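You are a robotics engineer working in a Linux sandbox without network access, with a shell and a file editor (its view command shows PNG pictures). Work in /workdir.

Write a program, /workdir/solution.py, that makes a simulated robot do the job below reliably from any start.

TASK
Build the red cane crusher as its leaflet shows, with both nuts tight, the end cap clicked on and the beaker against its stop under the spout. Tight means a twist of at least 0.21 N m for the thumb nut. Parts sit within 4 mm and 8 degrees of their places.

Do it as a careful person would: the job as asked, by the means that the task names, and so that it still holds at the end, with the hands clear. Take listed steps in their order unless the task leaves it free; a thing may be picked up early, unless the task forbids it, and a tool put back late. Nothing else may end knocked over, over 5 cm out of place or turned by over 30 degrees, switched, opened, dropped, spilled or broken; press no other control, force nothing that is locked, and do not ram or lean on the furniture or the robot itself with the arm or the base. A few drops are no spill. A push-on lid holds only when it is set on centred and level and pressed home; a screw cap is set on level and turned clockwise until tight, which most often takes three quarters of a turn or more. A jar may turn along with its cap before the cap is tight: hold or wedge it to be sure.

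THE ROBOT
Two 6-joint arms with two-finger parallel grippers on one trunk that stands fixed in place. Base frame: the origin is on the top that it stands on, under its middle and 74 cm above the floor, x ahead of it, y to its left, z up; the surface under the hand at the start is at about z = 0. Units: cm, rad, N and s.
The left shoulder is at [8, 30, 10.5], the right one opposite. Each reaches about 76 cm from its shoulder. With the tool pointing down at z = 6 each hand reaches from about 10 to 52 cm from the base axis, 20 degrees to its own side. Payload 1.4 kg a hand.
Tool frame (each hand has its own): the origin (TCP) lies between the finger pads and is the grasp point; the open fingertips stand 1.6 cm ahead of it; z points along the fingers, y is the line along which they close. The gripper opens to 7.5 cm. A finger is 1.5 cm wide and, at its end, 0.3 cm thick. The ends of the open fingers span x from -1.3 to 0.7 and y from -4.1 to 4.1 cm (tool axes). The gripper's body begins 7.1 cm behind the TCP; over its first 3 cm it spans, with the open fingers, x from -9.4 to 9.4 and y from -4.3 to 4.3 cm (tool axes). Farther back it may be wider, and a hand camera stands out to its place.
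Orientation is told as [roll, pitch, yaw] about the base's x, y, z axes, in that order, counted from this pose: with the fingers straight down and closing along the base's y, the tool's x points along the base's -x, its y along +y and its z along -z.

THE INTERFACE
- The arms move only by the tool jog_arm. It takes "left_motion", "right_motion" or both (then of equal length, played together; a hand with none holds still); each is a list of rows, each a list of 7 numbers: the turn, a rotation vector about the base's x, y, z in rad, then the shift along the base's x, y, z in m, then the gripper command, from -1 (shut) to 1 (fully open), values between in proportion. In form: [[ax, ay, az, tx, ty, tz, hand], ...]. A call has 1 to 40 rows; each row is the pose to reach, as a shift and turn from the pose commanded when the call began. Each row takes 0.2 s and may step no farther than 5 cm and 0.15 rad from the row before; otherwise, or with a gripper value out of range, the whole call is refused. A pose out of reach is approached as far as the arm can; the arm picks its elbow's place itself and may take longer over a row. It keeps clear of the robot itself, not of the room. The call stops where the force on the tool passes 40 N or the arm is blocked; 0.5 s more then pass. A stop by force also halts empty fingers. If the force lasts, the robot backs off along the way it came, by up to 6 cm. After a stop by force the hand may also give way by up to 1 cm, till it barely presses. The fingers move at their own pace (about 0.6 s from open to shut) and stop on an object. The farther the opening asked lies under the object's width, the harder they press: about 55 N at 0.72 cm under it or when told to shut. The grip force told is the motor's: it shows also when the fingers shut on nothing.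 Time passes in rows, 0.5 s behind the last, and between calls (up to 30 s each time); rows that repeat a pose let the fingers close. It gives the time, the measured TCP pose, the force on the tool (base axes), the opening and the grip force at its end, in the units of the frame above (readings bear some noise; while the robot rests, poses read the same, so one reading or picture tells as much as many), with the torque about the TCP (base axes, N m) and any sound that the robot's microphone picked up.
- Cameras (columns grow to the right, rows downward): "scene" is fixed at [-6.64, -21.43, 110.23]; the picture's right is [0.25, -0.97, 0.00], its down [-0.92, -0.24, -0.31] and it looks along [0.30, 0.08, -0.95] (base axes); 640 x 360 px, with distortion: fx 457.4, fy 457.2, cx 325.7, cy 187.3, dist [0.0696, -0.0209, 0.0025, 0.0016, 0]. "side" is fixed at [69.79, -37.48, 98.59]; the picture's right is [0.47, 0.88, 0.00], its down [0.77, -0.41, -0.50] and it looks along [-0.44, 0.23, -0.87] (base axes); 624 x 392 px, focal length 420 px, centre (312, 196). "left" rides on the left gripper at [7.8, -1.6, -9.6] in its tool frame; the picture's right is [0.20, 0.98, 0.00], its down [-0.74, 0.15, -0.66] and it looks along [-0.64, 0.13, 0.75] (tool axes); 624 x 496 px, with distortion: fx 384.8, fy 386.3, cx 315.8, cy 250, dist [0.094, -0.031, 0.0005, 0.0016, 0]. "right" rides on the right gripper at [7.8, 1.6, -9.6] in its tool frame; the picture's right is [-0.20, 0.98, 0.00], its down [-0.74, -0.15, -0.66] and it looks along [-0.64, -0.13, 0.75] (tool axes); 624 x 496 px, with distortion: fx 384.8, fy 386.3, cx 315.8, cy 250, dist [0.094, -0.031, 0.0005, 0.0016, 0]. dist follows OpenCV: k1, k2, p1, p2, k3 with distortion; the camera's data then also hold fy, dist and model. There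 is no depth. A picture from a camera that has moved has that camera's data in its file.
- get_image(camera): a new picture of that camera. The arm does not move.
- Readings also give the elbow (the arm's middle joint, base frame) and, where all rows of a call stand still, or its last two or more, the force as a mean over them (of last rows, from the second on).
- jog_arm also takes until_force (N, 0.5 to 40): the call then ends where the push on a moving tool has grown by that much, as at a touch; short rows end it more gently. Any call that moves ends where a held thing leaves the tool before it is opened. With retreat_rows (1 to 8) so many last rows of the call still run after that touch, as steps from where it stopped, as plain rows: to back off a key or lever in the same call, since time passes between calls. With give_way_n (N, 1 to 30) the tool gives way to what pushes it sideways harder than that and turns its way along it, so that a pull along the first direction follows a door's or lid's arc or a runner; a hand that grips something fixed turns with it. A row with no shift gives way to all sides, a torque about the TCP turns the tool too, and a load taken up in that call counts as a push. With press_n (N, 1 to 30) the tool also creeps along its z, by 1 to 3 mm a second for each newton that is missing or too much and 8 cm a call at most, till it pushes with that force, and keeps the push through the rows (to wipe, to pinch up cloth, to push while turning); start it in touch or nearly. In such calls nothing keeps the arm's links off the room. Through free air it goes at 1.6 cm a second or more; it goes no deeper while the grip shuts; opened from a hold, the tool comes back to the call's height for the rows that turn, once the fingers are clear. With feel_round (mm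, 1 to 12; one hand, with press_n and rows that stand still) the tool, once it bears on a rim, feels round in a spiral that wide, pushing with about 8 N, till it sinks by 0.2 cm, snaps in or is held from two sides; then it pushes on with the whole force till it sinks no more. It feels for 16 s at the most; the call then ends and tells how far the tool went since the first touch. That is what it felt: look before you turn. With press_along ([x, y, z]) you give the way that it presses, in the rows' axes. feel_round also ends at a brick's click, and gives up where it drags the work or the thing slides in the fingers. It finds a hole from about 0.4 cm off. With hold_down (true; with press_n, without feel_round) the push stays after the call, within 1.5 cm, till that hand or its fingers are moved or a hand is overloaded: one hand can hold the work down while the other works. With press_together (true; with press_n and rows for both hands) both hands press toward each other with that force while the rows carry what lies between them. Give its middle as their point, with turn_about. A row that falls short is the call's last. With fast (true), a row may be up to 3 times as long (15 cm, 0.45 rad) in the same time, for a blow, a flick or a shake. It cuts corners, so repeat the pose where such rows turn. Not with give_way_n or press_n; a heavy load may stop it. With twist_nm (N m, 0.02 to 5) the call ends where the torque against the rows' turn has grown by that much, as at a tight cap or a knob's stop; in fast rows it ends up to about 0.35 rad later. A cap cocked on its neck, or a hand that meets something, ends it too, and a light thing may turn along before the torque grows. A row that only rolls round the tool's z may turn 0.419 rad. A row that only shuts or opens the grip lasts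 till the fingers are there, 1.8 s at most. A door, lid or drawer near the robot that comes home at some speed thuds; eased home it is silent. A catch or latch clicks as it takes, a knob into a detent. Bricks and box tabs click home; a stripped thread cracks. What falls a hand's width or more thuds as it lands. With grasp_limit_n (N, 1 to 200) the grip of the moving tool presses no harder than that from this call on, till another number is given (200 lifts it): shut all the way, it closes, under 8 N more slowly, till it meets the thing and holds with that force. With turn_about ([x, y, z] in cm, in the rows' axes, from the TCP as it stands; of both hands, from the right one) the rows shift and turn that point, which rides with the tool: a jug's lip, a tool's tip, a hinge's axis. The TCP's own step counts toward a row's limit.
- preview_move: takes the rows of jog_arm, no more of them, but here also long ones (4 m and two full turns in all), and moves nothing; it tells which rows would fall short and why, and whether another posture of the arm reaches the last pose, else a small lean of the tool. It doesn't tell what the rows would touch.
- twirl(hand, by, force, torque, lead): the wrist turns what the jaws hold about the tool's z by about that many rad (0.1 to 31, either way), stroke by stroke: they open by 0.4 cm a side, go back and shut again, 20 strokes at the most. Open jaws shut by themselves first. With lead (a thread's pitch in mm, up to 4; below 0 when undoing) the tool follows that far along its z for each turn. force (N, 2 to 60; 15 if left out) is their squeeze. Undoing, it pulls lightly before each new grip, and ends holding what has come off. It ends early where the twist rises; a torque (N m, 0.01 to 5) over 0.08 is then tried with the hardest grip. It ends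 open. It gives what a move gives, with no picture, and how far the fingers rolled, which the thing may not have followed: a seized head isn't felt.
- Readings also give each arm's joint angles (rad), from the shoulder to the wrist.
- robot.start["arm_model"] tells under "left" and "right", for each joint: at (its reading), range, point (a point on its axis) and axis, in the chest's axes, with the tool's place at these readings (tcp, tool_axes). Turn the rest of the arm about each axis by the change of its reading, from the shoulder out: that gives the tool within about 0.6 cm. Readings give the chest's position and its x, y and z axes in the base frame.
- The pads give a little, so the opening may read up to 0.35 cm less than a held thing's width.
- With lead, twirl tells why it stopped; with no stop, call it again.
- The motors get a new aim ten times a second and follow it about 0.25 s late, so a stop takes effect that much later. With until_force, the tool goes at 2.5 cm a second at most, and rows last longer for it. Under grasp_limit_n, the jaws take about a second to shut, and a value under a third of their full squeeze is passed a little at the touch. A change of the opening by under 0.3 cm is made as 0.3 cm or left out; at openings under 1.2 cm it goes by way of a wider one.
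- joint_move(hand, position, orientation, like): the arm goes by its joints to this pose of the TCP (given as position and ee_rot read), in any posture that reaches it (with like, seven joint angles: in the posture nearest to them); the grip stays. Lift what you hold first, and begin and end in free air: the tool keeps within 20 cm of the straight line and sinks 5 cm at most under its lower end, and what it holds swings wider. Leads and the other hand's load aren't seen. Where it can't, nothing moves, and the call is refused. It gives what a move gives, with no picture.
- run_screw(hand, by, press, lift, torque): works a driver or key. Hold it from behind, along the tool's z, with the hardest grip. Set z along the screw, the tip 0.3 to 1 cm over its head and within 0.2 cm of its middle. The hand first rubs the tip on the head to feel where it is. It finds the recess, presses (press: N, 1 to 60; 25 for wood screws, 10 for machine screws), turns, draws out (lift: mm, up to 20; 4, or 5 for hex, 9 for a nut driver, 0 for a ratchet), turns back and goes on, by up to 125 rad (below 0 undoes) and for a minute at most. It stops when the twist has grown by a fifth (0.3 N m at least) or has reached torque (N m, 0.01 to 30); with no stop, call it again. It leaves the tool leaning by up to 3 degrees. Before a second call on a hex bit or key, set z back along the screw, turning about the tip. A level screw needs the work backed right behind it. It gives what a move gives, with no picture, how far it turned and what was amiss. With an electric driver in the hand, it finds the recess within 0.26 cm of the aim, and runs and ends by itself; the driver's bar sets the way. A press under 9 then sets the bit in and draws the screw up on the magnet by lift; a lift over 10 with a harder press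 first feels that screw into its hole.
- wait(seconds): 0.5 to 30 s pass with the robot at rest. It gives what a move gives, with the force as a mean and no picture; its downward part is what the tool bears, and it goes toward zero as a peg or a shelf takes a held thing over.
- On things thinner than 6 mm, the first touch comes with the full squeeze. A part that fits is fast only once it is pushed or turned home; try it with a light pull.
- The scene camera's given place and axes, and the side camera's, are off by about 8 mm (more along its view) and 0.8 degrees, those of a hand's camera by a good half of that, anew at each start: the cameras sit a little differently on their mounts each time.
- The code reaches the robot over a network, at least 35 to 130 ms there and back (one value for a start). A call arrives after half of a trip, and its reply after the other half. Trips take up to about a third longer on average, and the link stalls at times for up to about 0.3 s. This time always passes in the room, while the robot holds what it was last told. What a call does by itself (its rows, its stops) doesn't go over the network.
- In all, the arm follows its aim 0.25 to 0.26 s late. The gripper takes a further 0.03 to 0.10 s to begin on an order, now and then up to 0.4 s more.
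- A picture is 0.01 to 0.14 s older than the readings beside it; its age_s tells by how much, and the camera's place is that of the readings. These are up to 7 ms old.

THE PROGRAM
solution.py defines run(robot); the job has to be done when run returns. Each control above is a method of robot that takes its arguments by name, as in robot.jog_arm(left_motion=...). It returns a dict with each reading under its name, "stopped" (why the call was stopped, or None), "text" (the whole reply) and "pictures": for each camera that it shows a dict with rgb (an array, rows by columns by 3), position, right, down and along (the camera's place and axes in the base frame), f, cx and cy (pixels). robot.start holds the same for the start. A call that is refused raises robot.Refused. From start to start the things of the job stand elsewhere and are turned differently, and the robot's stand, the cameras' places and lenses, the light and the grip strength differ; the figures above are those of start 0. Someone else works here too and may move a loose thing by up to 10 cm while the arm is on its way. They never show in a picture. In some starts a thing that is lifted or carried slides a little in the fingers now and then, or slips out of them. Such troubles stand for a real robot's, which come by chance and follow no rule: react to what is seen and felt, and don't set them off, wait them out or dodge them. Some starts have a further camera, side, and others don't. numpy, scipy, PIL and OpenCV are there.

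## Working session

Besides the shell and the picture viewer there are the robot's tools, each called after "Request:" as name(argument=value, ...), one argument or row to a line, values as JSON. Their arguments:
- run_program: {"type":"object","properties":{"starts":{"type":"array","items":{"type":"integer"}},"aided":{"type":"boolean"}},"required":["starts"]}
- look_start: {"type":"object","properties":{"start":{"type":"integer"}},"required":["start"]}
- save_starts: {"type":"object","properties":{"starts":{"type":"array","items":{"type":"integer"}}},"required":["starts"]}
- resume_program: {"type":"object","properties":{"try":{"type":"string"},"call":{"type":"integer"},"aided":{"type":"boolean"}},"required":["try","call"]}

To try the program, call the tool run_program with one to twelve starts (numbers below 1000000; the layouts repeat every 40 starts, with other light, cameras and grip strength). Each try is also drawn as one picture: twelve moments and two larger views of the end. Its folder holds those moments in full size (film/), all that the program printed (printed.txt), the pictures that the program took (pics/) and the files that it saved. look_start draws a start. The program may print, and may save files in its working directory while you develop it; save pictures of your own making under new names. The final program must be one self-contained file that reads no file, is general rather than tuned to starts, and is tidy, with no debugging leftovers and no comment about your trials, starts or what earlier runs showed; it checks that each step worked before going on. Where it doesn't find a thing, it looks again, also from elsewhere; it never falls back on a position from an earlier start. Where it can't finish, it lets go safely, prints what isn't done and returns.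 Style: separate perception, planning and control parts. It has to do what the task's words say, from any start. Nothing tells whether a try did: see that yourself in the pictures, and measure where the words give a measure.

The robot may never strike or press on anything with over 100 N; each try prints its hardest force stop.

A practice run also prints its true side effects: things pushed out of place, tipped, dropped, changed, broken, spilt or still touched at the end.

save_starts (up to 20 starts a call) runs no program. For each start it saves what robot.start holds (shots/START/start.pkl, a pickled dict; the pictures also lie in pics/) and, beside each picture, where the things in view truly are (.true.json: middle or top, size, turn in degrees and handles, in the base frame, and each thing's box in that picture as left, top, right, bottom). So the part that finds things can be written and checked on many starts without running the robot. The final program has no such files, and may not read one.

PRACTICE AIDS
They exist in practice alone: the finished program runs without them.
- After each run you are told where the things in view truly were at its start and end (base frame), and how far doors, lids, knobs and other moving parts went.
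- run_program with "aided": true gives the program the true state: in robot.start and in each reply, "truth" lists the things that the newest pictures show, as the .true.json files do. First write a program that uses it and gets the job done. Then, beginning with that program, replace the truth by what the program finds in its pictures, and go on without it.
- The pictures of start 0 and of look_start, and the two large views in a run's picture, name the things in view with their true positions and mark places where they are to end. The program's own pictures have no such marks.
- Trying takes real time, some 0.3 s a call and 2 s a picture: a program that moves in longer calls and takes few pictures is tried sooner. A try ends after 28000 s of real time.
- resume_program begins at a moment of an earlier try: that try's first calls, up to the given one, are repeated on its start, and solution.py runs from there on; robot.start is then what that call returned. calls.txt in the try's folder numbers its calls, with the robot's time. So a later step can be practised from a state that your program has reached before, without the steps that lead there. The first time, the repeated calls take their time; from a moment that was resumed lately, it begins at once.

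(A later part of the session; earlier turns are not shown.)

```bash
cd /workdir; cat src/d_sight.py src/e_calib.py
```

```text
# ======================================================================================================================
# Perception: matching shapes with pictures
# ======================================================================================================================

BORDER = 50


def doubt(turn, shift):
    """A covariance of a pose from the spreads of its turn and of its shift."""
    return np.diag(np.r_[np.ones(3) * turn, np.ones(3) * shift] ** 2)


@dataclass(eq=False)
class Frame:
    """An uncertain pose, told in its parent's frame."""
    at: np.ndarray
    cov: np.ndarray
    parent: "Frame" = None

    def world(self):
        return self.parent.world() @ self.at if self.parent else self.at

    def chain(self):
        return [self] + (self.parent.chain() if self.parent else [])


def sample(image, pixels):
    flat = pixels.reshape(len(pixels), -1, 2).astype(np.float32)
    values = cv2.remap(image, flat, None, cv2.INTER_LINEAR, borderMode=cv2.BORDER_REPLICATE)
    return values.reshape(pixels.shape[:-1] + image.shape[2:])


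class Picture:
    """A picture with its lens, its camera's frame and the balls of the robot that may hide things in it."""

    def __init__(self, shot, hand, read, frame, robot_balls):
        self.rgb, self.hand, self.read, self.frame, self.robot_balls = shot["rgb"], hand, read, frame, robot_balls
        self.focal = np.array([shot["f"], shot.get("fy", shot["f"])])
        self.centre = np.array([shot["cx"], shot["cy"]])
        self.dist = np.array(shot.get("dist", np.zeros(5)), float)
        self.size = np.array(self.rgb.shape[1::-1])
        self.tints = self._tones = self._ridges = None

    def eye(self):
        return self.frame.world()[:3, 3]

    def project(self, points):
        """Pixels and depths of points."""
        local = carry(inverse(self.frame.world()), np.reshape(points, (-1, 3))).reshape(np.shape(points))
        x, y = np.moveaxis(np.clip(local[..., :2] / np.maximum(local[..., 2:], 0.5), -1.4, 1.4), -1, 0)
        k1, k2, p1, p2, k3 = self.dist
        r2 = x * x + y * y
        gain = 1 + r2 * (k1 + r2 * (k2 + r2 * k3))
        bent = np.stack([x * gain + 2 * p1 * x * y + p2 * (r2 + 2 * x * x),
                         y * gain + 2 * p2 * x * y + p1 * (r2 + 2 * y * y)], -1)
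        return bent * self.focal + self.centre, local[..., 2]

    def slopes(self, pixels):
        """x / z and y / z in the camera's frame for pixels."""
        lens = np.array([[self.focal[0], 0, self.centre[0]], [0, self.focal[1], self.centre[1]], [0, 0, 1]])
        return cv2.undistortPoints(np.array(pixels, float).reshape(-1, 1, 2), lens, self.dist)[:, 0]

    def on_level(self, pixels, z):
        """Where the rays of pixels meet the level z."""
        rays = np.c_[self.slopes(pixels), np.ones(len(pixels))] @ self.frame.world()[:3, :3].T
        return self.eye() + rays * ((z - self.eye()[2]) / np.minimum(rays[:, 2:], -1e-3))

    def faces(self, point, size=0.0):
        """Whether a ball may lie in the picture."""
        pixel, depth = self.project(point)
        return 3 < depth < 75 and np.all(np.abs(pixel - self.size / 2) < self.size / 2 + size * self.focal / depth)

    def shows(self, points, border=4, pad=0.18):
        """Which points lie in the picture and not behind the robot."""
        pixels, depth = self.project(points)
        seen = (depth > 3) & np.all((pixels > border) & (pixels < self.size - 1 - border), -1)
        if seen.any():
            balls, radii = self.robot_balls[0] - self.eye(), self.robot_balls[1] + pad
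            rays = points[seen] - self.eye()
            near = in_the_way(balls, radii, rays) & (norm(balls) > radii + 2.3)
            along = unit(rays) @ balls[near].T
            seen[seen] = ~np.any((dot(balls[near], balls[near]) - along ** 2 < radii[near] ** 2) & (along > 0)
                                 & (along < norm(rays, True)), 1)
        return seen

    def clear_of_robot(self, pad=5):
        """A mask of the pixels that do not show the robot."""
        mask = np.full(self.rgb.shape[:2], 255, np.uint8)
        middles, radii = self.robot_balls
        pixels, depths = self.project(middles)
        ranges = norm(middles - self.eye())
        for k in np.flatnonzero((depths > 0.55 * ranges) & (ranges > radii + 2.5)):
            size = self.focal[0] * radii[k] / depths[k] * (1 + ranges[k] / depths[k]) / 2
            cv2.circle(mask, pixels[k].astype(int), int(size + pad), 0, -1)
        return mask

    def tones(self):
        """Log brightness and two log colour ratios, smoothed."""
        if self._tones is None:
            mix = np.array([[0.3, 0.5, 0.2], [1.3, -1.3, 0.0], [0.45, 0.45, -0.9]], np.float32)
            tones = np.log(self.rgb.astype(np.float32) + 22) @ mix.T
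            self._tones = cv2.GaussianBlur(tones, (0, 0), 0.8)
        return self._tones

    def ridges(self):
        """Each pixel's edge as a vector at twice its angle, of a length that levels off at one; with a border."""
        if self._ridges is None:
            gx, gy = (cv2.Scharr(self.tones(), cv2.CV_32F, d, 1 - d, scale=1 / 32) for d in (1, 0))
            xx, yy, xy = (cv2.GaussianBlur(dot(a, b), (0, 0), 0.7) for a, b in ((gx, gx), (gy, gy), (gx, gy)))
            floor = max(0.022 ** 2, 3 * np.percentile((xx + yy)[::4, ::4], 30))
            around = cv2.GaussianBlur(xx + yy, (0, 0), 2.5)
            ridges = np.dstack([xx - yy, 2 * xy]) / (floor + 0.6 * (xx + yy) + 0.6 * around)[..., None]
            self._ridges = np.pad(ridges.astype(np.float32), [(BORDER, BORDER)] * 2 + [(0, 0)])
        return self._ridges

    def hues(self):
        """Warmth, reddishness and log brightness."""
        mix = np.array([[1, 0, -1], [1, -2, 1], [0.3, 0.5, 0.2]], np.float32)
        return np.log(cv2.GaussianBlur(self.rgb, (0, 0), 1.0).astype(np.float32) + 12) @ mix.T

    def forget(self):
        self.tints = self._tones = self._ridges = None


def in_the_way(middles, radii, rays):
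    """Which balls may meet any of the rays; all are told from the eye."""
    sight = rays.mean(0)
    share = np.clip(middles @ sight / (sight @ sight), 0, 1)
    return norm(middles - share[:, None] * sight) < radii + norm(rays - sight).max()


def unhidden(points, eye, solids):
    """Which points no solid hides from the eye."""
    seen, rays = np.ones(len(points), bool), points - eye
    if len(points) and len(solids):
        middles, halves = np.array([s.at[:3, 3] for s in solids]), np.array([s.half for s in solids])
        for solid in itertools.compress(solids, in_the_way(middles - eye, norm(halves), rays)):
            enter, leave = solid.span(eye, rays)
            seen &= ~((enter < leave - 1e-6) & (enter < 1) & (leave > 0))
    return seen


class Outline:
    """The edges of a shape that a picture should show."""

    def __init__(self, picture, shape, frame, screens=()):
        self.picture, self.frame = picture, frame
        at = frame.world()
        eye = carry(inverse(at), picture.eye())
        rows = shape.edges(eye)
        stride = max(1, int(2.5 * norm(eye - shape.middle) / picture.focal[0] / shape.pitch))
        rows = rows[::stride]
        rows = rows[unhidden(rows[:, :3] + 0.025 * rows[:, 6:9], eye, shape.fine)]
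        whole = len(rows)
        points = carry(at, rows[:, :3] + 0.025 * rows[:, 6:9])
        seen = picture.shows(points)
        seen[seen] = unhidden(points[seen], picture.eye(), screens)
        self.rows, self.share = rows[seen], seen.sum() / max(whole, 1)
        self.stride = stride

    def lay(self):
        """Points, pixels, normals in the picture and weights of the edge samples, as the frames stand now."""
        at = self.frame.world()
        points = carry(at, self.rows[:, :3])
        pixels, _ = self.picture.project(points)
        along = (self.picture.project(points + 0.01 * self.rows[:, 3:6] @ at[:3, :3].T)[0] - pixels) / 0.01
        weights = np.minimum(1.0, norm(along) * self.rows[:, 9] * self.stride / 4)
        return points, pixels, unit(along)[:, ::-1] * [1, -1], weights

    def scores(self, reach=0, step=1):
        """The summed edge response for each shift in the picture, on a square of `reach` steps, and the weight."""
        _, pixels, normals, weights = self.lay()
        if not len(pixels):
            return np.zeros((2 * reach + 1,) * 2, np.float32), 0.0
        twice = (np.c_[normals[:, 0] ** 2 - normals[:, 1] ** 2, 2 * normals.prod(1)] * weights[:, None])
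        if not reach:
            return np.sum(sample(self.picture.ridges(), pixels[None] + BORDER)[0] * twice, keepdims=True), weights.sum()
        span = 2 * reach * step + 1
        windows = np.lib.stride_tricks.sliding_window_view(self.picture.ridges(), (span, span), (0, 1))
        columns, rows = np.round(np.clip(pixels, 0, self.picture.size - 1)).astype(int).T + BORDER - reach * step
        found = windows[..., ::step, ::step][rows, columns]
        return np.einsum("nkab,nk->ab", found, twice.astype(np.float32)), weights.sum()

    def misses(self, reach):
        """Points, normals and weights of the samples, with how many pixels off the nearest good edge lies. Beyond a
        reach of 3 pixels the outline is matched as a whole."""
        points, pixels, normals, weights = self.lay()
        if reach > 3:
            shifts = lattice(*[np.arange(-reach, reach + 1)] * 2)[:, ::-1]
            scores, weight = self.scores(reach)
            merit = cv2.GaussianBlur(scores, (0, 0), 0.7).ravel() * (1 - 0.15 * dot(shifts, shifts) / reach ** 2)
            return points, normals, weights * np.clip(merit.max() / (weight + 2), 0, 1), normals @ shifts[merit.argmax()]
        steps = np.arange(-reach - 1.0, reach + 1.25, 0.5)
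        line = pixels[:, None] + steps[:, None] * normals[:, None]
        aside = 1.2 * normals[:, None, ::-1] * [1, -1]
        tones = sum(sample(self.picture.tones(), line + k * aside) for k in (-1, 0, 1)) / 3
        slope, steps = norm(tones[:, 2:] - tones[:, :-2]), steps[1:-1]
        peak = (slope[:, 1:-1] >= slope[:, :-2]) & (slope[:, 1:-1] > slope[:, 2:])
        merit = peak * np.sqrt(slope[:, 1:-1]) * np.exp(-0.8 * (steps[1:-1] / reach) ** 2)
        row, k = np.arange(len(points)), merit.argmax(1) + 1
        before, top, after = (slope[row, k + d] for d in (-1, 0, 1))
        miss = steps[k] + 0.25 * (after - before) / np.maximum(2 * top - before - after, 1e-6)
        return points, normals, weights * peak.any(1) * top ** 2 / (top ** 2 + 0.025 ** 2), np.clip(miss, -9, 9)

    def pulls(self, points, normals):
        """For each frame on which the samples depend, how its step moves them along their normals (pixels)."""
        camera = self.picture.frame.world()
        local = carry(inverse(camera), points)
        rate = np.c_[normals, -dot(normals, local[:, :2]) / local[:, 2]] * self.picture.focal[0] / local[:, 2:]
        rate = rate @ camera[:3, :3].T
        mine, cameras = self.frame.chain(), self.picture.frame.chain()
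        for frame in mine + cameras:
            sign = (frame in mine) - (frame in cameras)
            if sign:
                axes = frame.parent.world()[:3, :3] if frame.parent else np.eye(3)
                yield frame, sign * np.c_[np.cross(points - frame.world()[:3, 3], rate) @ axes, rate @ axes]


def agreement(outlines):
    """How well outlines lie on edges, from about 0 to 1, and how much edge there is to tell by."""
    total, weight = np.sum([(0.0, 0.0)] + [(s[0, 0], w) for s, w in (o.scores() for o in outlines)], 0)
    return total / (weight + 2), weight


def edge_terms(outlines, frames, reach):
    """For all edge samples: how each step of the frames moves them, their weights and their misses."""
    terms = []
    for outline in outlines:
        points, normals, weights, misses = outline.misses(reach)
        rates = np.zeros((len(points), len(frames), 6))
        for frame, pull in outline.pulls(points, normals):
            if frame in frames:
                rates[:, frames.index(frame)] = pull
        terms.append((rates.reshape(len(points), -1), weights / (1 + weights.sum() / 150), misses))
    return (np.concatenate(column) for column in zip(*terms))


def settle(outlines, priors=None, reaches=(3, 2.5, 2, 1.6, 1.6), keep=True):
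    """Moves the frames so that the outlines lie on edges. With `keep`, what was learnt goes into their covariances."""
    outlines = [o for o in outlines if len(o.rows) > 3]
    frames = list(dict.fromkeys(f for o in outlines for f in o.frame.chain() + o.picture.frame.chain()))
    frames = [f for f in frames if f.cov is not None]
    if not frames:
        return
    priors = {f: (priors or {}).get(f, f.at) for f in frames}
    stiffness = block_diag(*[np.linalg.inv(f.cov) for f in frames])
    for reach in reaches:
        rates, weights, misses = edge_terms(outlines, frames, reach)
        back = stiffness @ np.concatenate([step_between(f.at, priors[f]) for f in frames])
        step = np.zeros(len(back))
        for width in (0.6, 0.4, 0.3):
            trusted = rates.T * (weights / (1 + ((misses - rates @ step) / (width * reach)) ** 2) ** 1.5)
            knowledge = stiffness + trusted @ rates
            step = np.linalg.solve(knowledge, back + trusted @ misses)
        for frame, move in zip(frames, step.reshape(-1, 6)):
            frame.at = nudged(frame.at, move)
    if keep:
        cov = np.linalg.inv(knowledge).reshape(len(frames), 6, len(frames), 6)
        for k, frame in enumerate(frames):
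            frame.cov = cov[k, :, k]


def seek(shape, at, pictures, shifts, screens=()):
    """The shift of a pose at which a shape's edges best meet the pictures': (evidence, shifted pose)."""
    middle, frame, total = carry(at, shape.middle), Frame(at, None), np.zeros(len(shifts))
    for picture in pictures:
        pixels = picture.project(np.r_[[middle], middle + shifts])[0]
        offsets = pixels[1:] - pixels[0]
        step = 1 if np.abs(offsets).max() < 14 else 2
        reach = int(min(np.abs(offsets).max() + 2, BORDER) / step)
        scores, weight = Outline(picture, shape, frame, screens).scores(reach, step)
        total += sample((cv2.dilate(scores, None) + scores) / 2, (offsets / step + reach)[None])[0] - 0.2 * weight
    return total.max(), shifted(at, shifts[total.argmax()])


# ======================================================================================================================
# Perception: calibrating the arms by the pictures of their cameras
# ======================================================================================================================

def find_features(picture):
    """Slopes and descriptors of the picture's keypoints that do not lie on the robot."""
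    grey = cv2.cvtColor(picture.rgb, cv2.COLOR_RGB2GRAY)
    keys, marks = cv2.SIFT_create(1300, contrastThreshold=0.015).detectAndCompute(grey, picture.clear_of_robot())
    if len(keys) < 10:
        return np.zeros((0, 2)), np.zeros((0, 128), np.float32)
    return picture.slopes(np.array([key.pt for key in keys]) - 0.25), np.sqrt(marks / marks.sum(1, keepdims=True))


def find_tracks(pictures):
    """Sightings of points that three pictures or more share: picture numbers, point numbers and slopes."""
    features = [find_features(picture) for picture in pictures]
    first = np.cumsum([0] + [len(slopes) for slopes, _ in features])
    sights = [picture.frame.world()[:3, 2] for picture in pictures]
    links = [np.zeros((0, 2), int)]
    for a, b in itertools.combinations(range(len(pictures)), 2):
        if sights[a] @ sights[b] < 0.5 or min(len(features[a][0]), len(features[b][0])) < 15:
            continue
        apart = 2 - 2 * features[a][1] @ features[b][1].T
        mine, theirs = np.arange(len(apart)), apart.argmin(1)
        least, mutual = apart[mine, theirs], apart.argmin(0)[theirs] == mine
        apart[mine, theirs] = 4
        pairs = np.c_[mine, theirs][mutual & (least < 0.6 * apart.min(1))]
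        if len(pairs) >= 15:
            _, kept = cv2.findEssentialMat(features[a][0][pairs[:, 0]], features[b][0][pairs[:, 1]], np.eye(3),
                                           cv2.USAC_MAGSAC, 0.999, 0.002)
            if kept is not None and kept.sum() >= 15:
                links.append(pairs[kept[:, 0] > 0] + first[[a, b]])
    links = np.concatenate(links)
    _, track = connected_components(sparse.coo_matrix((np.ones(len(links)), links.T), (first[-1],) * 2), False)
    view = np.repeat(np.arange(len(pictures)), np.diff(first))
    views_of = np.bincount(np.unique(np.c_[track, view], axis=0)[:, 0])
    kept = ((np.bincount(track) == views_of) & (views_of >= 3))[track]
    return view[kept], np.unique(track[kept], return_inverse=True)[1], np.concatenate([f[0] for f in features])[kept]


def summed(index, values, count):
    """The sums of the values that share an index."""
    pick = sparse.csr_matrix((np.ones(len(index)), (index, np.arange(len(index)))), (count, len(index)))
    return (pick @ values.reshape(len(index), -1)).reshape((count,) + values.shape[1:])


class Calibration:
    """Fits the arms' values, each picture's small stray from them and the points seen, all to the pictures."""
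    STRAY = np.r_[[0.12 * DEG] * 3, [0.05] * 3]

    def __init__(self, arms, pictures):
        self.arms, self.pictures = arms, pictures
        self.view, self.point, self.slopes = find_tracks(pictures)
        if len(self.view) < 500:
            raise Trouble("too few features to calibrate the arms by")
        self.count = self.point.max() + 1
        self.strays = np.zeros((len(pictures), 6))
        self._place_cameras()
        for k in range(26):
            if k in (0, 4, 8, 14):
                self._triangulate()
            self._improve(max(0.5, 25 * 0.8 ** k))

    def anchor(self, marks, reaches):
        """Ties the fit to shapes that stand level at known heights. `marks` holds (shape, frame, prior pose)."""
        for before, reach in zip((np.inf, *reaches), reaches):
            if before > 3:
                outlines = [Outline(picture, shape, frame) for picture in self.pictures for shape, frame, _ in marks
                            if picture.faces(carry(frame.at, shape.middle), shape.size)]
                outlines = [outline for outline in outlines if outline.share > 0.25]
            self._improve(0.5, outlines, {frame: prior for _, frame, prior in marks}, reach)

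    def _place_cameras(self):
        modelled = [self.arms[picture.hand].camera(picture.read) for picture in self.pictures]
        self.cameras = nudged(np.array([camera for camera, _ in modelled]), self.strays)
        self.chain = np.c_[np.concatenate([np.kron(np.eye(2)[HANDS.index(picture.hand)], rates)
                                           for picture, (_, rates) in zip(self.pictures, modelled)]),
                           np.eye(self.strays.size)]
        for picture, camera in zip(self.pictures, self.cameras):
            picture.frame.at = camera

    def _triangulate(self):
        cameras = self.cameras[self.view]
        rays = unit((cameras[:, :3, :3] @ np.c_[self.slopes, np.ones(len(self.view))][..., None])[..., 0])
        across = np.eye(3) - 0.997 * rays[:, :, None] * rays[:, None]
        aims = across @ (cameras[:, :3, 3] + 60 * rays)[..., None]
        self.points = np.linalg.solve(*(summed(self.point, a, self.count) for a in (across, aims)))[..., 0]

    def _from_points(self, width):
        """The normal equations of the cameras' steps, and how the points follow such steps."""
        views, axes = len(self.cameras), self.cameras[self.view, :3, :3]
        offsets = self.points[self.point] - self.cameras[self.view, :3, 3]
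        local = (offsets[:, None] @ axes)[:, 0]
        depth = np.maximum(local[:, 2:], 3)
        miss = self.slopes - local[:, :2] / depth
        spread = 1 + dot(miss, miss) / (2 * width) ** 2
        weight = ((local[:, 2] > 3) / width ** 2 / spread ** 2)[:, None, None]
        by_point = np.concatenate([np.broadcast_to(np.eye(2), (len(miss), 2, 2)), (miss - self.slopes)[..., None]], 2)
        by_point = by_point / depth[..., None] @ np.swapaxes(axes, 1, 2)
        by_camera = np.concatenate([by_point @ skew(offsets), -by_point], 2)
        point_t, camera_t = (weight * np.swapaxes(a, 1, 2) for a in (by_point, by_camera))
        firm = summed(self.point, point_t @ by_point, self.count)
        self.sure = (np.linalg.eigvalsh(firm)[:, 0] > 0.3 ** -2) & (np.bincount(self.point, spread < 2) >= 3)
        self.support = np.bincount(self.view, spread < 2, views)
        firm += np.eye(3) * (30 / (norm(self.points - (25, 0, 25)) + 20) ** 2)[:, None, None]
        pull = summed(self.point, point_t @ miss[..., None], self.count).ravel()
        loose = sparse.bsr_matrix((np.linalg.inv(firm), np.arange(self.count), np.arange(self.count + 1))).tocsr()
        ties = sparse.bsr_matrix((camera_t @ by_point, self.point, np.searchsorted(self.view, np.arange(views + 1))),
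                                 (6 * views, 3 * self.count)).tocsr()
        matrix = (sparse.block_diag(summed(self.view, camera_t @ by_camera, views)) - ties @ loose @ ties.T).toarray()
        vector = summed(self.view, camera_t @ miss[..., None], views).ravel() - ties @ (loose @ pull)
        return matrix, vector, lambda step: (loose @ (pull - ties.T @ step)).reshape(-1, 3)

    def _improve(self, width, outlines=(), priors=None, reach=2.0):
        matrix, vector, follow = self._from_points(width / self.pictures[0].focal[0])
        marks, arms = list(priors or ()), [self.arms[hand] for hand in HANDS]
        matrix, vector = np.pad(matrix, (0, 6 * len(marks))), np.pad(vector, (0, 6 * len(marks)))
        if outlines:
            rates, weights, misses = edge_terms(outlines, [p.frame for p in self.pictures] + marks, reach)
            trusted = rates.T * (3 * weights / (1 + (misses / (0.5 * reach)) ** 2) ** 1.5)
            matrix, vector = matrix + trusted @ rates, vector + trusted @ misses
        chain = block_diag(self.chain, np.eye(6 * len(marks)))
        spreads = np.r_[Arm.SPREAD, Arm.SPREAD, np.hypot(self.STRAY, 0.5 * self.strays).ravel()]
        stiffness = block_diag(np.diag(spreads ** -2.0), *[np.linalg.inv(mark.cov) for mark in marks])
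        back = np.concatenate([m.EXPECTED - m.values for m in arms] + [-self.strays.ravel()]
                              + [step_between(mark.at, priors[mark]) for mark in marks])
        step = np.linalg.solve(chain.T @ matrix @ chain + stiffness, chain.T @ vector + stiffness @ back)
        size, ends = len(Arm.EXPECTED), self.chain.shape[1]
        for k, arm in enumerate(arms):
            arm.values += step[k * size:(k + 1) * size]
        for mark, move in zip(marks, step[ends:].reshape(-1, 6)):
            mark.at = nudged(mark.at, move)
        self.strays += step[2 * size:ends].reshape(-1, 6)
        self.points += follow(self.chain @ step[:ends])
        self._place_cameras()
```

```bash
cd /workdir; cat src/f_find.py; cat tmp/t9.py tmp/t8.py tmp/t3.py
```

```text
# ======================================================================================================================
# Perception: finding things on the table
# ======================================================================================================================

TINTS = ("red", "brass", "grey", "black", "odd", "pale", "busy")


def ramp(values, low, high):
    return np.clip((values - low) / (high - low), 0, 1)


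def disc(radius):
    return cv2.getStructuringElement(cv2.MORPH_ELLIPSE, (2 * int(round(radius)) + 1,) * 2)


class Chart:
    """A grid over a part of the table."""

    def __init__(self, low, high, pitch):
        self.low, self.pitch = np.array(low, float), pitch
        axes = [np.arange(a, b, pitch) for a, b in zip(low, high)]
        self.places = lattice(*axes).reshape(len(axes[0]), -1, 2)

    def points(self, z):
        return np.dstack([self.places, np.full(self.places.shape[:2], z)])

    def read(self, values, points):
        cells = (np.reshape(points, (-1, np.shape(points)[-1]))[:, :2] - self.low) / self.pitch
        return ndimage.map_coordinates(values, cells.T, order=1, mode="nearest").reshape(np.shape(points)[:-1])

    def peaks(self, values, least, apart):
        """Places and values of the peaks, the highest first."""
        top = (values >= cv2.dilate(values, disc(apart / self.pitch))) & (values > least)
        order = np.argsort(-values[top])
        return list(zip(self.places[top][order], values[top][order]))


def wood_hues(pictures):
    """For each hand, the warmth and the reddishness of the table's wood in its pictures."""
    points, found = Chart((10, -50), (44, 60), 1.5).points(0.5).reshape(-1, 3), {}
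    for picture in pictures:
        pixels = picture.project(points[picture.shows(points)])[0]
        if len(pixels):
            found.setdefault(picture.hand, []).append(sample(picture.hues(), pixels[None])[0, :, :2])
    return {hand: np.median(np.concatenate(hues), 0) for hand, hues in found.items()}


def tints_of(picture, wood):
    """How much (0 to 255) each pixel has of each of the tints, and last whether it is clear of the robot."""
    if picture.tints is None:
        warmth, red, light = np.moveaxis(picture.hues() - np.float32([*wood[picture.hand], 0]), -1, 0)
        small = np.clip(cv2.resize(light, None, fx=0.25, fy=0.25) * 45, 0, 255).astype(np.uint8)
        shade = cv2.resize(cv2.medianBlur(small, 31), tuple(picture.size)) / np.float32(45) - light
        busy = cv2.blur(np.abs(light - cv2.blur(light, (9, 9))), (15, 15))
        tints = [ramp(red, 0.17, 0.32), ramp(-red, 0.07, 0.22), ramp(-warmth, 0.17, 0.33),
                 ramp(shade, 0.1, 0.45) * ramp(-warmth, 0.05, 0.22), ramp(np.hypot(warmth, 1.5 * red), 0.18, 0.3),
                 ramp(-warmth, -0.12, 0.18), ramp(busy, 0.03, 0.07), np.ones_like(red)]
        picture.tints = (np.dstack(tints) * picture.clear_of_robot()[..., None]).astype(np.uint8)
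    return picture.tints


def cover(part, pictures, wood):
    """How much more of its tint the pictures show within a part's silhouette than round it."""
    channels, sums = [TINTS.index(tint) for tint in part.kind.tints[:2]] + [-1], np.zeros((2, 2))
    for picture in pictures:
        mask = np.zeros(picture.size[::-1], np.uint8)
        for corners in part.kind.hulls:
            pixels = picture.project(carry(part.frame.world(), corners))[0]
            cv2.fillConvexPoly(mask, cv2.convexHull(np.round(pixels).astype(np.int32)), 1)
        x, y, wide, high = cv2.boundingRect(mask)
        window = slice(max(0, y - 8), y + high + 8), slice(max(0, x - 8), x + wide + 8)
        tints, mask = tints_of(picture, wood)[window][..., channels].astype(float), mask[window]
        for total, zone in zip(sums, (mask, cv2.dilate(mask, disc(7)) - cv2.dilate(mask, disc(2)))):
            total += np.sum(tints[..., :-1].max(-1) * zone), np.sum(tints[..., -1] * zone)
    return np.subtract(*(sums[:, 0] / (sums[:, 1] + 1)))


def overview(pictures, wood, chart, levels, screens=()):
    """The mean tints that the pictures show at the chart's points on each level, and how well these are seen."""
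    points = np.array([chart.points(z) for z in levels])
    sums = np.zeros(points.shape[:-1] + (len(TINTS) + 1,), np.float32)
    for picture in pictures:
        rays = points - picture.eye()
        near = dot(unit(rays), picture.frame.world()[:3, 2]) > 0.65
        pixels, rays = picture.project(points[near])[0], rays[near]
        weights = np.all((pixels > 2) & (pixels < picture.size - 3), -1) * np.minimum(1, 34 / norm(rays)) ** 2.5
        weights *= ramp(-unit(rays)[:, 2], 0.2, 0.6)
        weights[weights > 0] *= unhidden(points[near][weights > 0], picture.eye(), screens)
        columns, rows = np.clip(np.round(pixels).astype(int), 0, picture.size - 1).T
        sums[near] += tints_of(picture, wood)[rows, columns] * (weights[:, None] / 255)
    return dict(zip(TINTS, np.moveaxis(sums[..., :-1] / (sums[..., -1:] + 0.03), -1, 0))), sums[..., -1]


def find_rectangle(chart, values, half, angles, xs, ys, band=2.0):
    """The best fit, and its pose, of a rectangle whose values are higher than those round it, with its middle within
    the given spans."""
    count = int((np.hypot(*half) + band) / chart.pitch)
    offsets, best = lattice(*[np.arange(-count, count + 1) * chart.pitch] * 2), (-1.0, None)
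    allowed = np.all((chart.places > (xs[0], ys[0])) & (chart.places < (xs[1], ys[1])), -1)
    for angle in angles:
        beyond = (np.abs(offsets @ rot_about(Z, angle)[:2, :2]) - half).max(1).reshape(2 * count + 1, -1)
        inside, rim = (beyond < 0) & (beyond > -2 * band), (beyond > 0) & (beyond < band)
        kernel = (inside / inside.sum() - rim / rim.sum()).astype(np.float32)
        fit = cv2.filter2D(values, -1, kernel, borderType=cv2.BORDER_REPLICATE)[allowed]
        if fit.max() > best[0]:
            best = fit.max(), pose((*chart.places[allowed][fit.argmax()], 0)) @ spin(angle)
    return best


def find_tray(pictures):
    """The pose of the base's red tray on the table, roughly and but for half a turn."""
    chart = Chart((6, -36), (52, 46), 0.5)
    tints, seen = overview(pictures, wood_hues(pictures), chart, [8.3])
    redness = (tints["red"][0] - 0.3) * ramp(seen[0], 0, 0.3)
    fit, at = find_rectangle(chart, redness, (10.5, 4.5), np.arange(0, 180, 3) * DEG, (10, 46), (-32, 42), 2.5)
    if fit < 0.15:
        raise Trouble("the crusher's base is not to be seen")
    return at


def find_base(pictures):
    """The base's pose, as far as roughly calibrated pictures tell it."""
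    tray = find_tray(pictures)

    def turned(angle):
        return Frame(tray @ spin(angle) @ pose((0, -3.2, 0)), doubt(DEG, 1.0))

    def fit(frame):
        found = [Outline(picture, BASE.shape, frame).scores(20) for picture in best]
        return sum(scores.max() for scores, _ in found) / (1 + sum(weight for _, weight in found))

    best = sorted(pictures, key=lambda picture: -Outline(picture, BASE.shape, turned(0)).share)[:6]
    angle = max(np.add.outer((0, 180), np.arange(-8, 9, 2)).ravel() * DEG, key=lambda a: fit(turned(a)))
    frame = max((turned(angle + more * DEG) for more in (-1, 0, 1)), key=fit)
    if fit(frame) < 0.25:
        raise Trouble("the crusher's base is not to be seen")
    return frame.at


@dataclass(eq=False)
class Part:
    kind: Kind
    frame: Frame
    fitted: bool = False

    def solids(self):
        return [solid.moved(self.frame.world()) for solid in self.kind.shape.rough]

    def middle(self):
        return carry(self.frame.world(), self.kind.shape.middle)


@dataclass(eq=False)
class Scene:
    """What stands on the table. `boards` and `stands` hold shapes with their frames."""
    base: Part
    wood: dict
    boards: list = field(default_factory=list)
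    stands: list = field(default_factory=list)
    clutter: list = field(default_factory=list)
    parts: list = field(default_factory=list)

    def fixtures(self):
        return self.clutter + [s.moved(frame.at) for shape, frame in self.boards + self.stands for s in shape.rough]

    def solids(self, without=()):
        return self.fixtures() + [s for part in [self.base] + self.parts if part not in without for s in part.solids()]

    def screens(self, without=()):
        """The solids that surely hide what lies behind them."""
        return ([s.moved(frame.at) for shape, frame in self.stands for s in shape.rough[:1] + shape.rough[2:]]
                + [s.moved(part.frame.world()) for part in [self.base] + self.parts if part not in without
                   for s in part.kind.shape.fine if s.half.max() > 0.5 and s.half.min() > 0.2])

    def missing(self):
        return [kind for kind, count in COUNTS.items() if sum(part.kind is kind for part in self.parts) < count]

    def levels(self, point, within):
        """The heights of the surfaces near a point."""
        tops = [shape.rough[0].moved(frame.at) for shape, frame in self.boards] + self.base.solids()[:1]
        tops += [shape.rough[1].moved(frame.at) for shape, frame in self.stands]
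        gaps = [(top.distance(np.array([*point[:2], top.at[2, 3] + top.half[2] - 0.1])),
                 (np.abs(carry(inverse(top.at), point)[:2]) - top.half[:2]).max(), top.at[2, 3] + top.half[2])
                for top in tops]
        covered = any(inside < -within for _, inside, _ in gaps)
        return [z for gap, _, z in gaps if gap < within] + [0.0] * (not covered)


def best_views(pictures, point, size, count, screens):
    """The pictures that show a place best."""
    probes = point + size * np.r_[np.eye(3)[:2], -np.eye(3)[:2], [0 * Z]]

    def merit(picture):
        seen = picture.shows(probes)
        seen[seen] = unhidden(probes[seen], picture.eye(), screens)
        return seen.mean() ** 2 / norm(picture.eye() - point) * min(1.0, 0.3 + unit(picture.eye() - point)[2])

    merits = {picture: merit(picture) for picture in pictures if picture.faces(point, size)}
    return [picture for picture in sorted(merits, key=merits.get, reverse=True) if merits[picture] > 0.003][:count]


def refine(shape, at, pictures, screens, cov, reaches=(3, 2.5, 2)):
    """A shape's frame settled on pictures whose cameras stay as they are, with the weight of its edges and their agreement."""
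    frame, covs = Frame(at, cov), [picture.frame.cov for picture in pictures]
    for picture in pictures:
        picture.frame.cov = None
    for part in (reaches[:2], reaches[2:]):
        outlines = [Outline(picture, shape, frame, screens) for picture in pictures]
        settle(outlines, {frame: at}, part, keep=False)
    for picture, kept in zip(pictures, covs):
        picture.frame.cov = kept
    fit, weight = agreement(outlines)
    return weight, fit, frame


def find_fixtures(scene, pictures):
    """Adds the two boards, the three leaflet stands and other large things to the scene."""
    y = scene.base.frame.at[1, 3]
    chart, screens = Chart((-6, y - 85), (72, y + 95), 0.5), scene.screens()
    tints, seen = overview(pictures, scene.wood, chart, [0.0, BOARD_TOP], screens)

    def placed(shape, starts, span):
        views = best_views(pictures, carry(starts[0], shape.middle), 12, 10, ())
        shifts = lattice(*[np.arange(-half, half + 0.1, 0.15) for half in span], [0])
        at = max((seek(shape, start @ spin(turn), views[:6], shifts, screens) for start in starts
                  for turn in np.arange(-3, 3.1) * DEG), key=lambda found: found[0])[1]
        at = max((seek(shape, at @ spin(turn), views, shifts[norm(shifts) < 1], screens)
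                  for turn in np.arange(-1, 1.1, 0.5) * DEG), key=lambda found: found[0])[1]
        return refine(shape, at, views, screens, doubt([1e-4, 1e-4, 0.03], [1, 1, 0.01]), (3, 3, 3, 2.5, 2))[1:]

    pale = np.minimum(tints["pale"][1], 0.6) * (1 - tints["red"][1]) + 0.5 * tints["red"][1]
    for side, shape in BOARDS.items():
        ys = sorted((y + 20 * side, y + 44 * side))
        at = find_rectangle(chart, pale, (14, 14), np.arange(-21, 22, 1.5) * DEG, (16, 38), ys)[1]
        fit, frame = placed(shape, [at], (1, 1))
        if fit > 0.3:
            scene.boards.append((shape, frame))
    odd, grey = (cv2.morphologyEx(tints[tint][0], cv2.MORPH_OPEN, disc(1.5 / chart.pitch)) for tint in ("odd", "grey"))
    wall = np.maximum.accumulate(grey * (chart.places[..., 0] > 42), 0)
    for turn, middle, inner in ((0, y + 9, y + 9), (np.pi, y + 56, y + 48), (np.pi, y - 38, y - 32)):
        at = find_rectangle(chart, wall, (4, 11), np.arange(-12, 13) * DEG, (46, 60), (inner - 1, inner + 1), 1.5)[1]
        at = at @ pose((-4, middle - inner, 0))
        starts = [at @ pose((17.2 if turn else 0, along, 0)) @ spin(turn) for along in (0, -4, 4)]
        fit, frame = placed(STAND, starts, (1.5, 2.2))
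        scene.stands.append((STAND, frame))
        if fit < 0.3:
            scene.clutter.append(block((-0.5, 18), (-27, 27), (0, 27)).moved(at))
    known = scene.solids() + TRUNK
    far = (np.abs(chart.places[..., 1] - y) > 50) & (seen[0] > 0.1)
    far &= np.min([solid.distance(chart.points(0.1)) for solid in known], 0) > 2
    large = cv2.morphologyEx(np.uint8((odd > 0.6) & far & (chart.places[..., 0] < 44)), cv2.MORPH_OPEN, disc(8))
    for outline in cv2.findContours(large, cv2.RETR_EXTERNAL, cv2.CHAIN_APPROX_SIMPLE)[0]:
        centre, size, angle = cv2.minAreaRect(np.float32(outline[:, 0, ::-1] * chart.pitch + chart.low))
        at = pose((*centre, 0)) @ spin(angle * DEG)
        scene.clutter += [Solid(at, np.r_[np.array(size) / 2 + rim, top], False) for rim, top in ((0, 9), (3, 1.5))]


def guesses(kind, spot, levels, upright):
    """Poses in which a kind may lie at a spot, each with the shifts over which to seek it."""
    for tilt in kind.rests:
        flat = tilt % 180 == 0
        if upright == (flat and kind.fold != 1):
            axes = rot_about(X, tilt * DEG)
            extent = norm(((kind.corners - kind.shape.middle) @ axes.T)[:, :2]).max()
            span = 0.9 if extent < 1.8 else 1.5 if extent < 3.9 else 4.5
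            steps = np.arange(-span, span + 0.01, 0.12 if span < 1 else 0.16)
            shifts = lattice(steps, steps, np.array(levels) - levels[0])
            count = 1 if upright else int(9 * extent ** 0.85 * (1 if flat else min(1, abs(tilt) / 60)))
            for angle, own in lattice(np.arange(count) * 2 * np.pi / count, np.arange(3 if kind.fold > 1 else 1)):
                turned = rot_about(Z, angle) @ axes @ rot_about(Z, own * 10 * DEG)
                yield tilt, kind.resting(turned, spot, levels[0]), shifts


def polish(shape, at, pictures, screens):
    """A better pose near a rough one, sought by turning the shape about one axis after the other."""
    shifts = lattice(*[np.arange(-0.6, 0.61, 0.15)] * 3)
    for axis, turns in ((Z, (-0.5, 0, 0.5)), (unit(np.cross(Z, at[:3, 2] + 0.01 * X)), (-2, -1, 0, 1, 2))):
        turned = [turn_about(carry(at, shape.middle), rot(axis * turn * 0.7 / shape.size)) @ at for turn in turns]
        at = max((seek(shape, each, pictures, shifts, screens) for each in turned), key=lambda found: found[0])[1]
    return at


def identify(scene, pictures, spot, kinds, upright, without=()):
    """The best match of the kinds, upright or else, with what lies at a spot: (evidence, agreement, part)."""
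    screens, found = [s for s in scene.screens(without) if s.distance(spot) < 22], [(-np.inf, 0.0, None)]
    views = best_views(pictures, spot, 2.0, 7, screens)
    tried = [(*seek(kind.shape, at, views[:4 if kind.shape.size < 3 else 2], shifts, screens), kind, tilt) for kind in kinds if len(views) > 1
             for tilt, at, shifts in guesses(kind, spot, scene.levels(spot, 2.5), upright)]
    chosen = []
    for _, at, kind, tilt in sorted(tried, key=lambda entry: -entry[0]):
        if len(chosen) < (3 if upright else 6) and chosen.count((kind, tilt)) < 2:
            chosen.append((kind, tilt))
            if not upright:
                at = polish(kind.shape, at, views[:4], screens)
            weight, fit, frame = refine(kind.shape, at, views, screens, doubt(6 * DEG, 0.4), (3, 3, 2.5, 2))
            fit += 0.4 * cover(Part(kind, frame), views, scene.wood) * weight / (weight + 20)
            found.append(((fit - 0.45) * weight, fit, Part(kind, frame)))
    return max(found, key=lambda entry: entry[0])


def spots_in(scene, pictures, low, high):
    """Places that have a part's tint, the clearest first, as (tint, point); and the places that are seen badly."""
    chart, levels, spots = Chart(low, high, 0.4), (0.9, 2.3, 3.6, 6.0, 8.6), []
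    tints, seen = overview(pictures, scene.wood, chart, levels, scene.screens(scene.parts))
    solids = [s for s in scene.solids(scene.parts) + TRUNK if s.at[2, 3] + s.half[2] > 2.2 or s.half.max() < 11]
    walls = [(inverse(frame.at), abs(yaw_of(frame.at)) < 1) for _, frame in scene.stands]

    def open_at(points, under):
        free = np.min([solid.distance(points) for solid in solids], 0) > 0.6
        for wall, facing in walls:
            local = carry(wall, points)
            free &= (np.abs(local[..., 1]) > 27) | (local[..., 0] < 0 if facing else local[..., 0] > 18 - under)
        return free

    for tint, picked, least, blur, apart in (("brass", (0, 1), 0.15, 0.5, 1.6), ("black", (0, 1, 3), 0.2, 0.7, 1.6),
                                             ("red", (1,), 0.7, 2.0, 6), ("grey", (1, 2, 3, 4), 0.3, 0.9, 2.5),
                                             ("busy", (2,), 0.4, 1.0, 2.5)):
        maps = np.array([cv2.GaussianBlur(tints[tint][k] * ramp(seen[k], 0, 0.8), (0, 0), blur / chart.pitch)
                         for k in picked])
        for place, value in chart.peaks(maps.max(0), least, apart):
            point = np.r_[place, levels[picked[np.argmax([chart.read(values, place) for values in maps])]]]
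            if open_at(point, 0 if tint == "grey" else 11):
                if tint == "red":
                    zone = [(middle - 8, middle + 8) for middle in place]
                    point[:2] = find_rectangle(chart, maps[0], (10, 3), np.arange(0, 180, 10) * DEG, *zone)[1][:2, 3]
                spots.append((value * (0.4 if tint == "busy" else 1), tint, point))
    dim = chart.points(2.3)[::5, ::5][seen[1, ::5, ::5] < 1.0]
    return [spot[1:] for spot in sorted(spots, key=lambda spot: -spot[0])], dim[open_at(dim, 6)]


def find_parts(scene, pictures, low, high, sure):
    """Adds to the scene the missing parts that lie within an area and agree with the pictures as well as `sure`.
    Returns the spots that may hold the others, and the places that are seen badly."""
    spots, dim = spots_in(scene, pictures, low, high)

    def kinds_at(tint, spot):
        if any(solid.distance(spot) < 0.9 for part in scene.parts for solid in part.solids()):
            return []
        return [kind for kind in scene.missing() if tint in kind.tints]

    def accept(evidence, fit, part, least):
        if (part and part.kind in scene.missing() and evidence > 15 and fit > least
                and all(solid.distance(part.middle()) > 0.5 for other in scene.parts for solid in other.solids())):
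            scene.parts.append(part)
            log("ok", part.kind.name, part.middle(), round(evidence), round(fit, 2), round(np.arccos(part.frame.at[2, 2]) / DEG))

    matches, patience = [], iter([1] * 16)
    for upright in (True, False):
        for tint, spot in spots:
            if kinds_at(tint, spot) and (upright or spot[2] < 5 and next(patience, 0)):
                matches.append(identify(scene, pictures, spot, kinds_at(tint, spot), upright))
                e, f, p = matches[-1]
                if p and not upright: log(tint, spot, p.kind.name, round(e), round(f, 2))
                accept(*matches[-1], 0.75)
    for match in sorted(matches, key=lambda entry: -entry[0]):
        accept(*match, sure)
    return [spot for tint, spot in spots if kinds_at(tint, spot)], dim


exec(open('/workdir/dev/lib.py').read())
TN={'brass bush':BUSH,'short roll':SHORT_ROLL,'long roll':LONG_ROLL,'spacer sleeve':SLEEVE,'top plate':PLATE,'gear':GEAR,'juice beaker':BEAKER}
def report(s,S,b):
    G=gauge(s,b);bad=[];err=[]
    for t in truth(s%40):
        if t['name'] in TN:
            c=carry(G,t['centre']);c=[(norm(p.middle()-c),np.arccos(p.frame.at[2,2])/DEG) for p in S.parts if p.kind is TN[t['name']]]
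            e,tl=min(c) if c else (99,0)
            if e>1.5 or abs(tl-t['tilt'])>8: bad.append(f"{t['name']}@{t['centre']}/{t['tilt']:.0f}: {e:.1f},{tl:.0f}")
    miss=[k.name for k,n in COUNTS.items() if sum(p.kind is k for p in S.parts)!=n]
    odd=[f'{p.kind.name}/{np.arccos(p.frame.at[2,2])/DEG:.0f}' for p in S.parts if p.kind in(NUT,CAP,CRANK,GEAR) and p.frame.at[2,2]<.98]
    return f'{bad} missing {miss} {odd}'
def loadS(s):
    S=pickle.load(open(f'/workdir/tmp/S{s}.pkl','rb'));S.base.kind=BASE;return S
if __name__=='__main__':
  for s in map(int,sys.argv[1:]):
    P,M,C,b=anchored(s);t=time.process_time();S=loadS(s);lf=open(f'/workdir/tmp/L{s}.txt','w');log=lambda *a:print(*a,file=lf,flush=True)
    import cProfile;pr=cProfile.Profile();s==19 and pr.enable();sp,dim=find_parts(S,P,(3,b[1,3]-58),(60,b[1,3]+60),.62);pr.disable();s==19 and pr.dump_stats('tmp/prof')
    print(s,'%.0fs'%(time.process_time()-t),report(s,S,b),flush=True)
    pickle.dump([(p.kind.name,p.frame.at) for p in S.parts],open(f'/workdir/tmp/D{s}.pkl','wb'))
exec(open('/workdir/dev/lib.py').read())
for s in map(int,sys.argv[1:]):
    P,M,C,b=anchored(s);t=time.process_time()
    S=Scene(Part(BASE,Frame(b,None)),wood_hues(P));find_fixtures(S,P)
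    print(s,'%.0fs'%(time.process_time()-t),' '.join('%.0f,%.0f,%.0f:%.2f'%(f.at[0,3],f.at[1,3]-b[1,3],yaw_of(f.at)/DEG,agreement([Outline(p,sh,f,S.screens()[21:]) for p in best_views(P,carry(f.at,sh.middle),12,10,())])[0]) for sh,f in S.boards+S.stands),[tuple(np.r_[c.at[:2,3]-(0,b[1,3]),c.half[:2]].round().astype(int).tolist()) for c in S.clutter if c.half[2]>2])
    pickle.dump(S,open(f'/workdir/tmp/S{s}.pkl','wb'))
exec(open('/workdir/dev/lib.py').read())
for s in sys.argv[1:]:
    run=f'012_start{s}';t=time.process_time()
    P,M,C=calib(run);t1=time.process_time();b=find_base(P)
    f=Frame(b,doubt([.02*DEG,.02*DEG,.2],[3,3,.01]));C.anchor([(BASE.shape,f,pose((*b[:2,3],0))@spin(yaw_of(b)))],(20,10,5,3,3,3,3,3,3,2.5,2.5,2,2,1.6));b=f.at
    O=[o for o in (Outline(p,BASE.shape,f) for p in P) if o.share>.25];a=np.array([agreement([o])[0] for o in O]);tb=tbase(int(s))
    print(s,len(C.view),b[:2,3]-tb[0],'%.1f'%(wrap(yaw_of(b)-tb[1]*DEG)/DEG),'%.0f+%.0fs'%(t1-t,time.process_time()-t1),len(a),np.percentile(a,[0,10,50]),'stray',np.percentile(norm(C.strays[:,:3])/DEG,[50,90,100]))
    pickle.dump((M['left'].values,M['right'].values,{k:v for k,v in vars(C).items() if k not in('arms','pictures')},b),open(f'/workdir/tmp/A{run}.pkl','wb'))
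```

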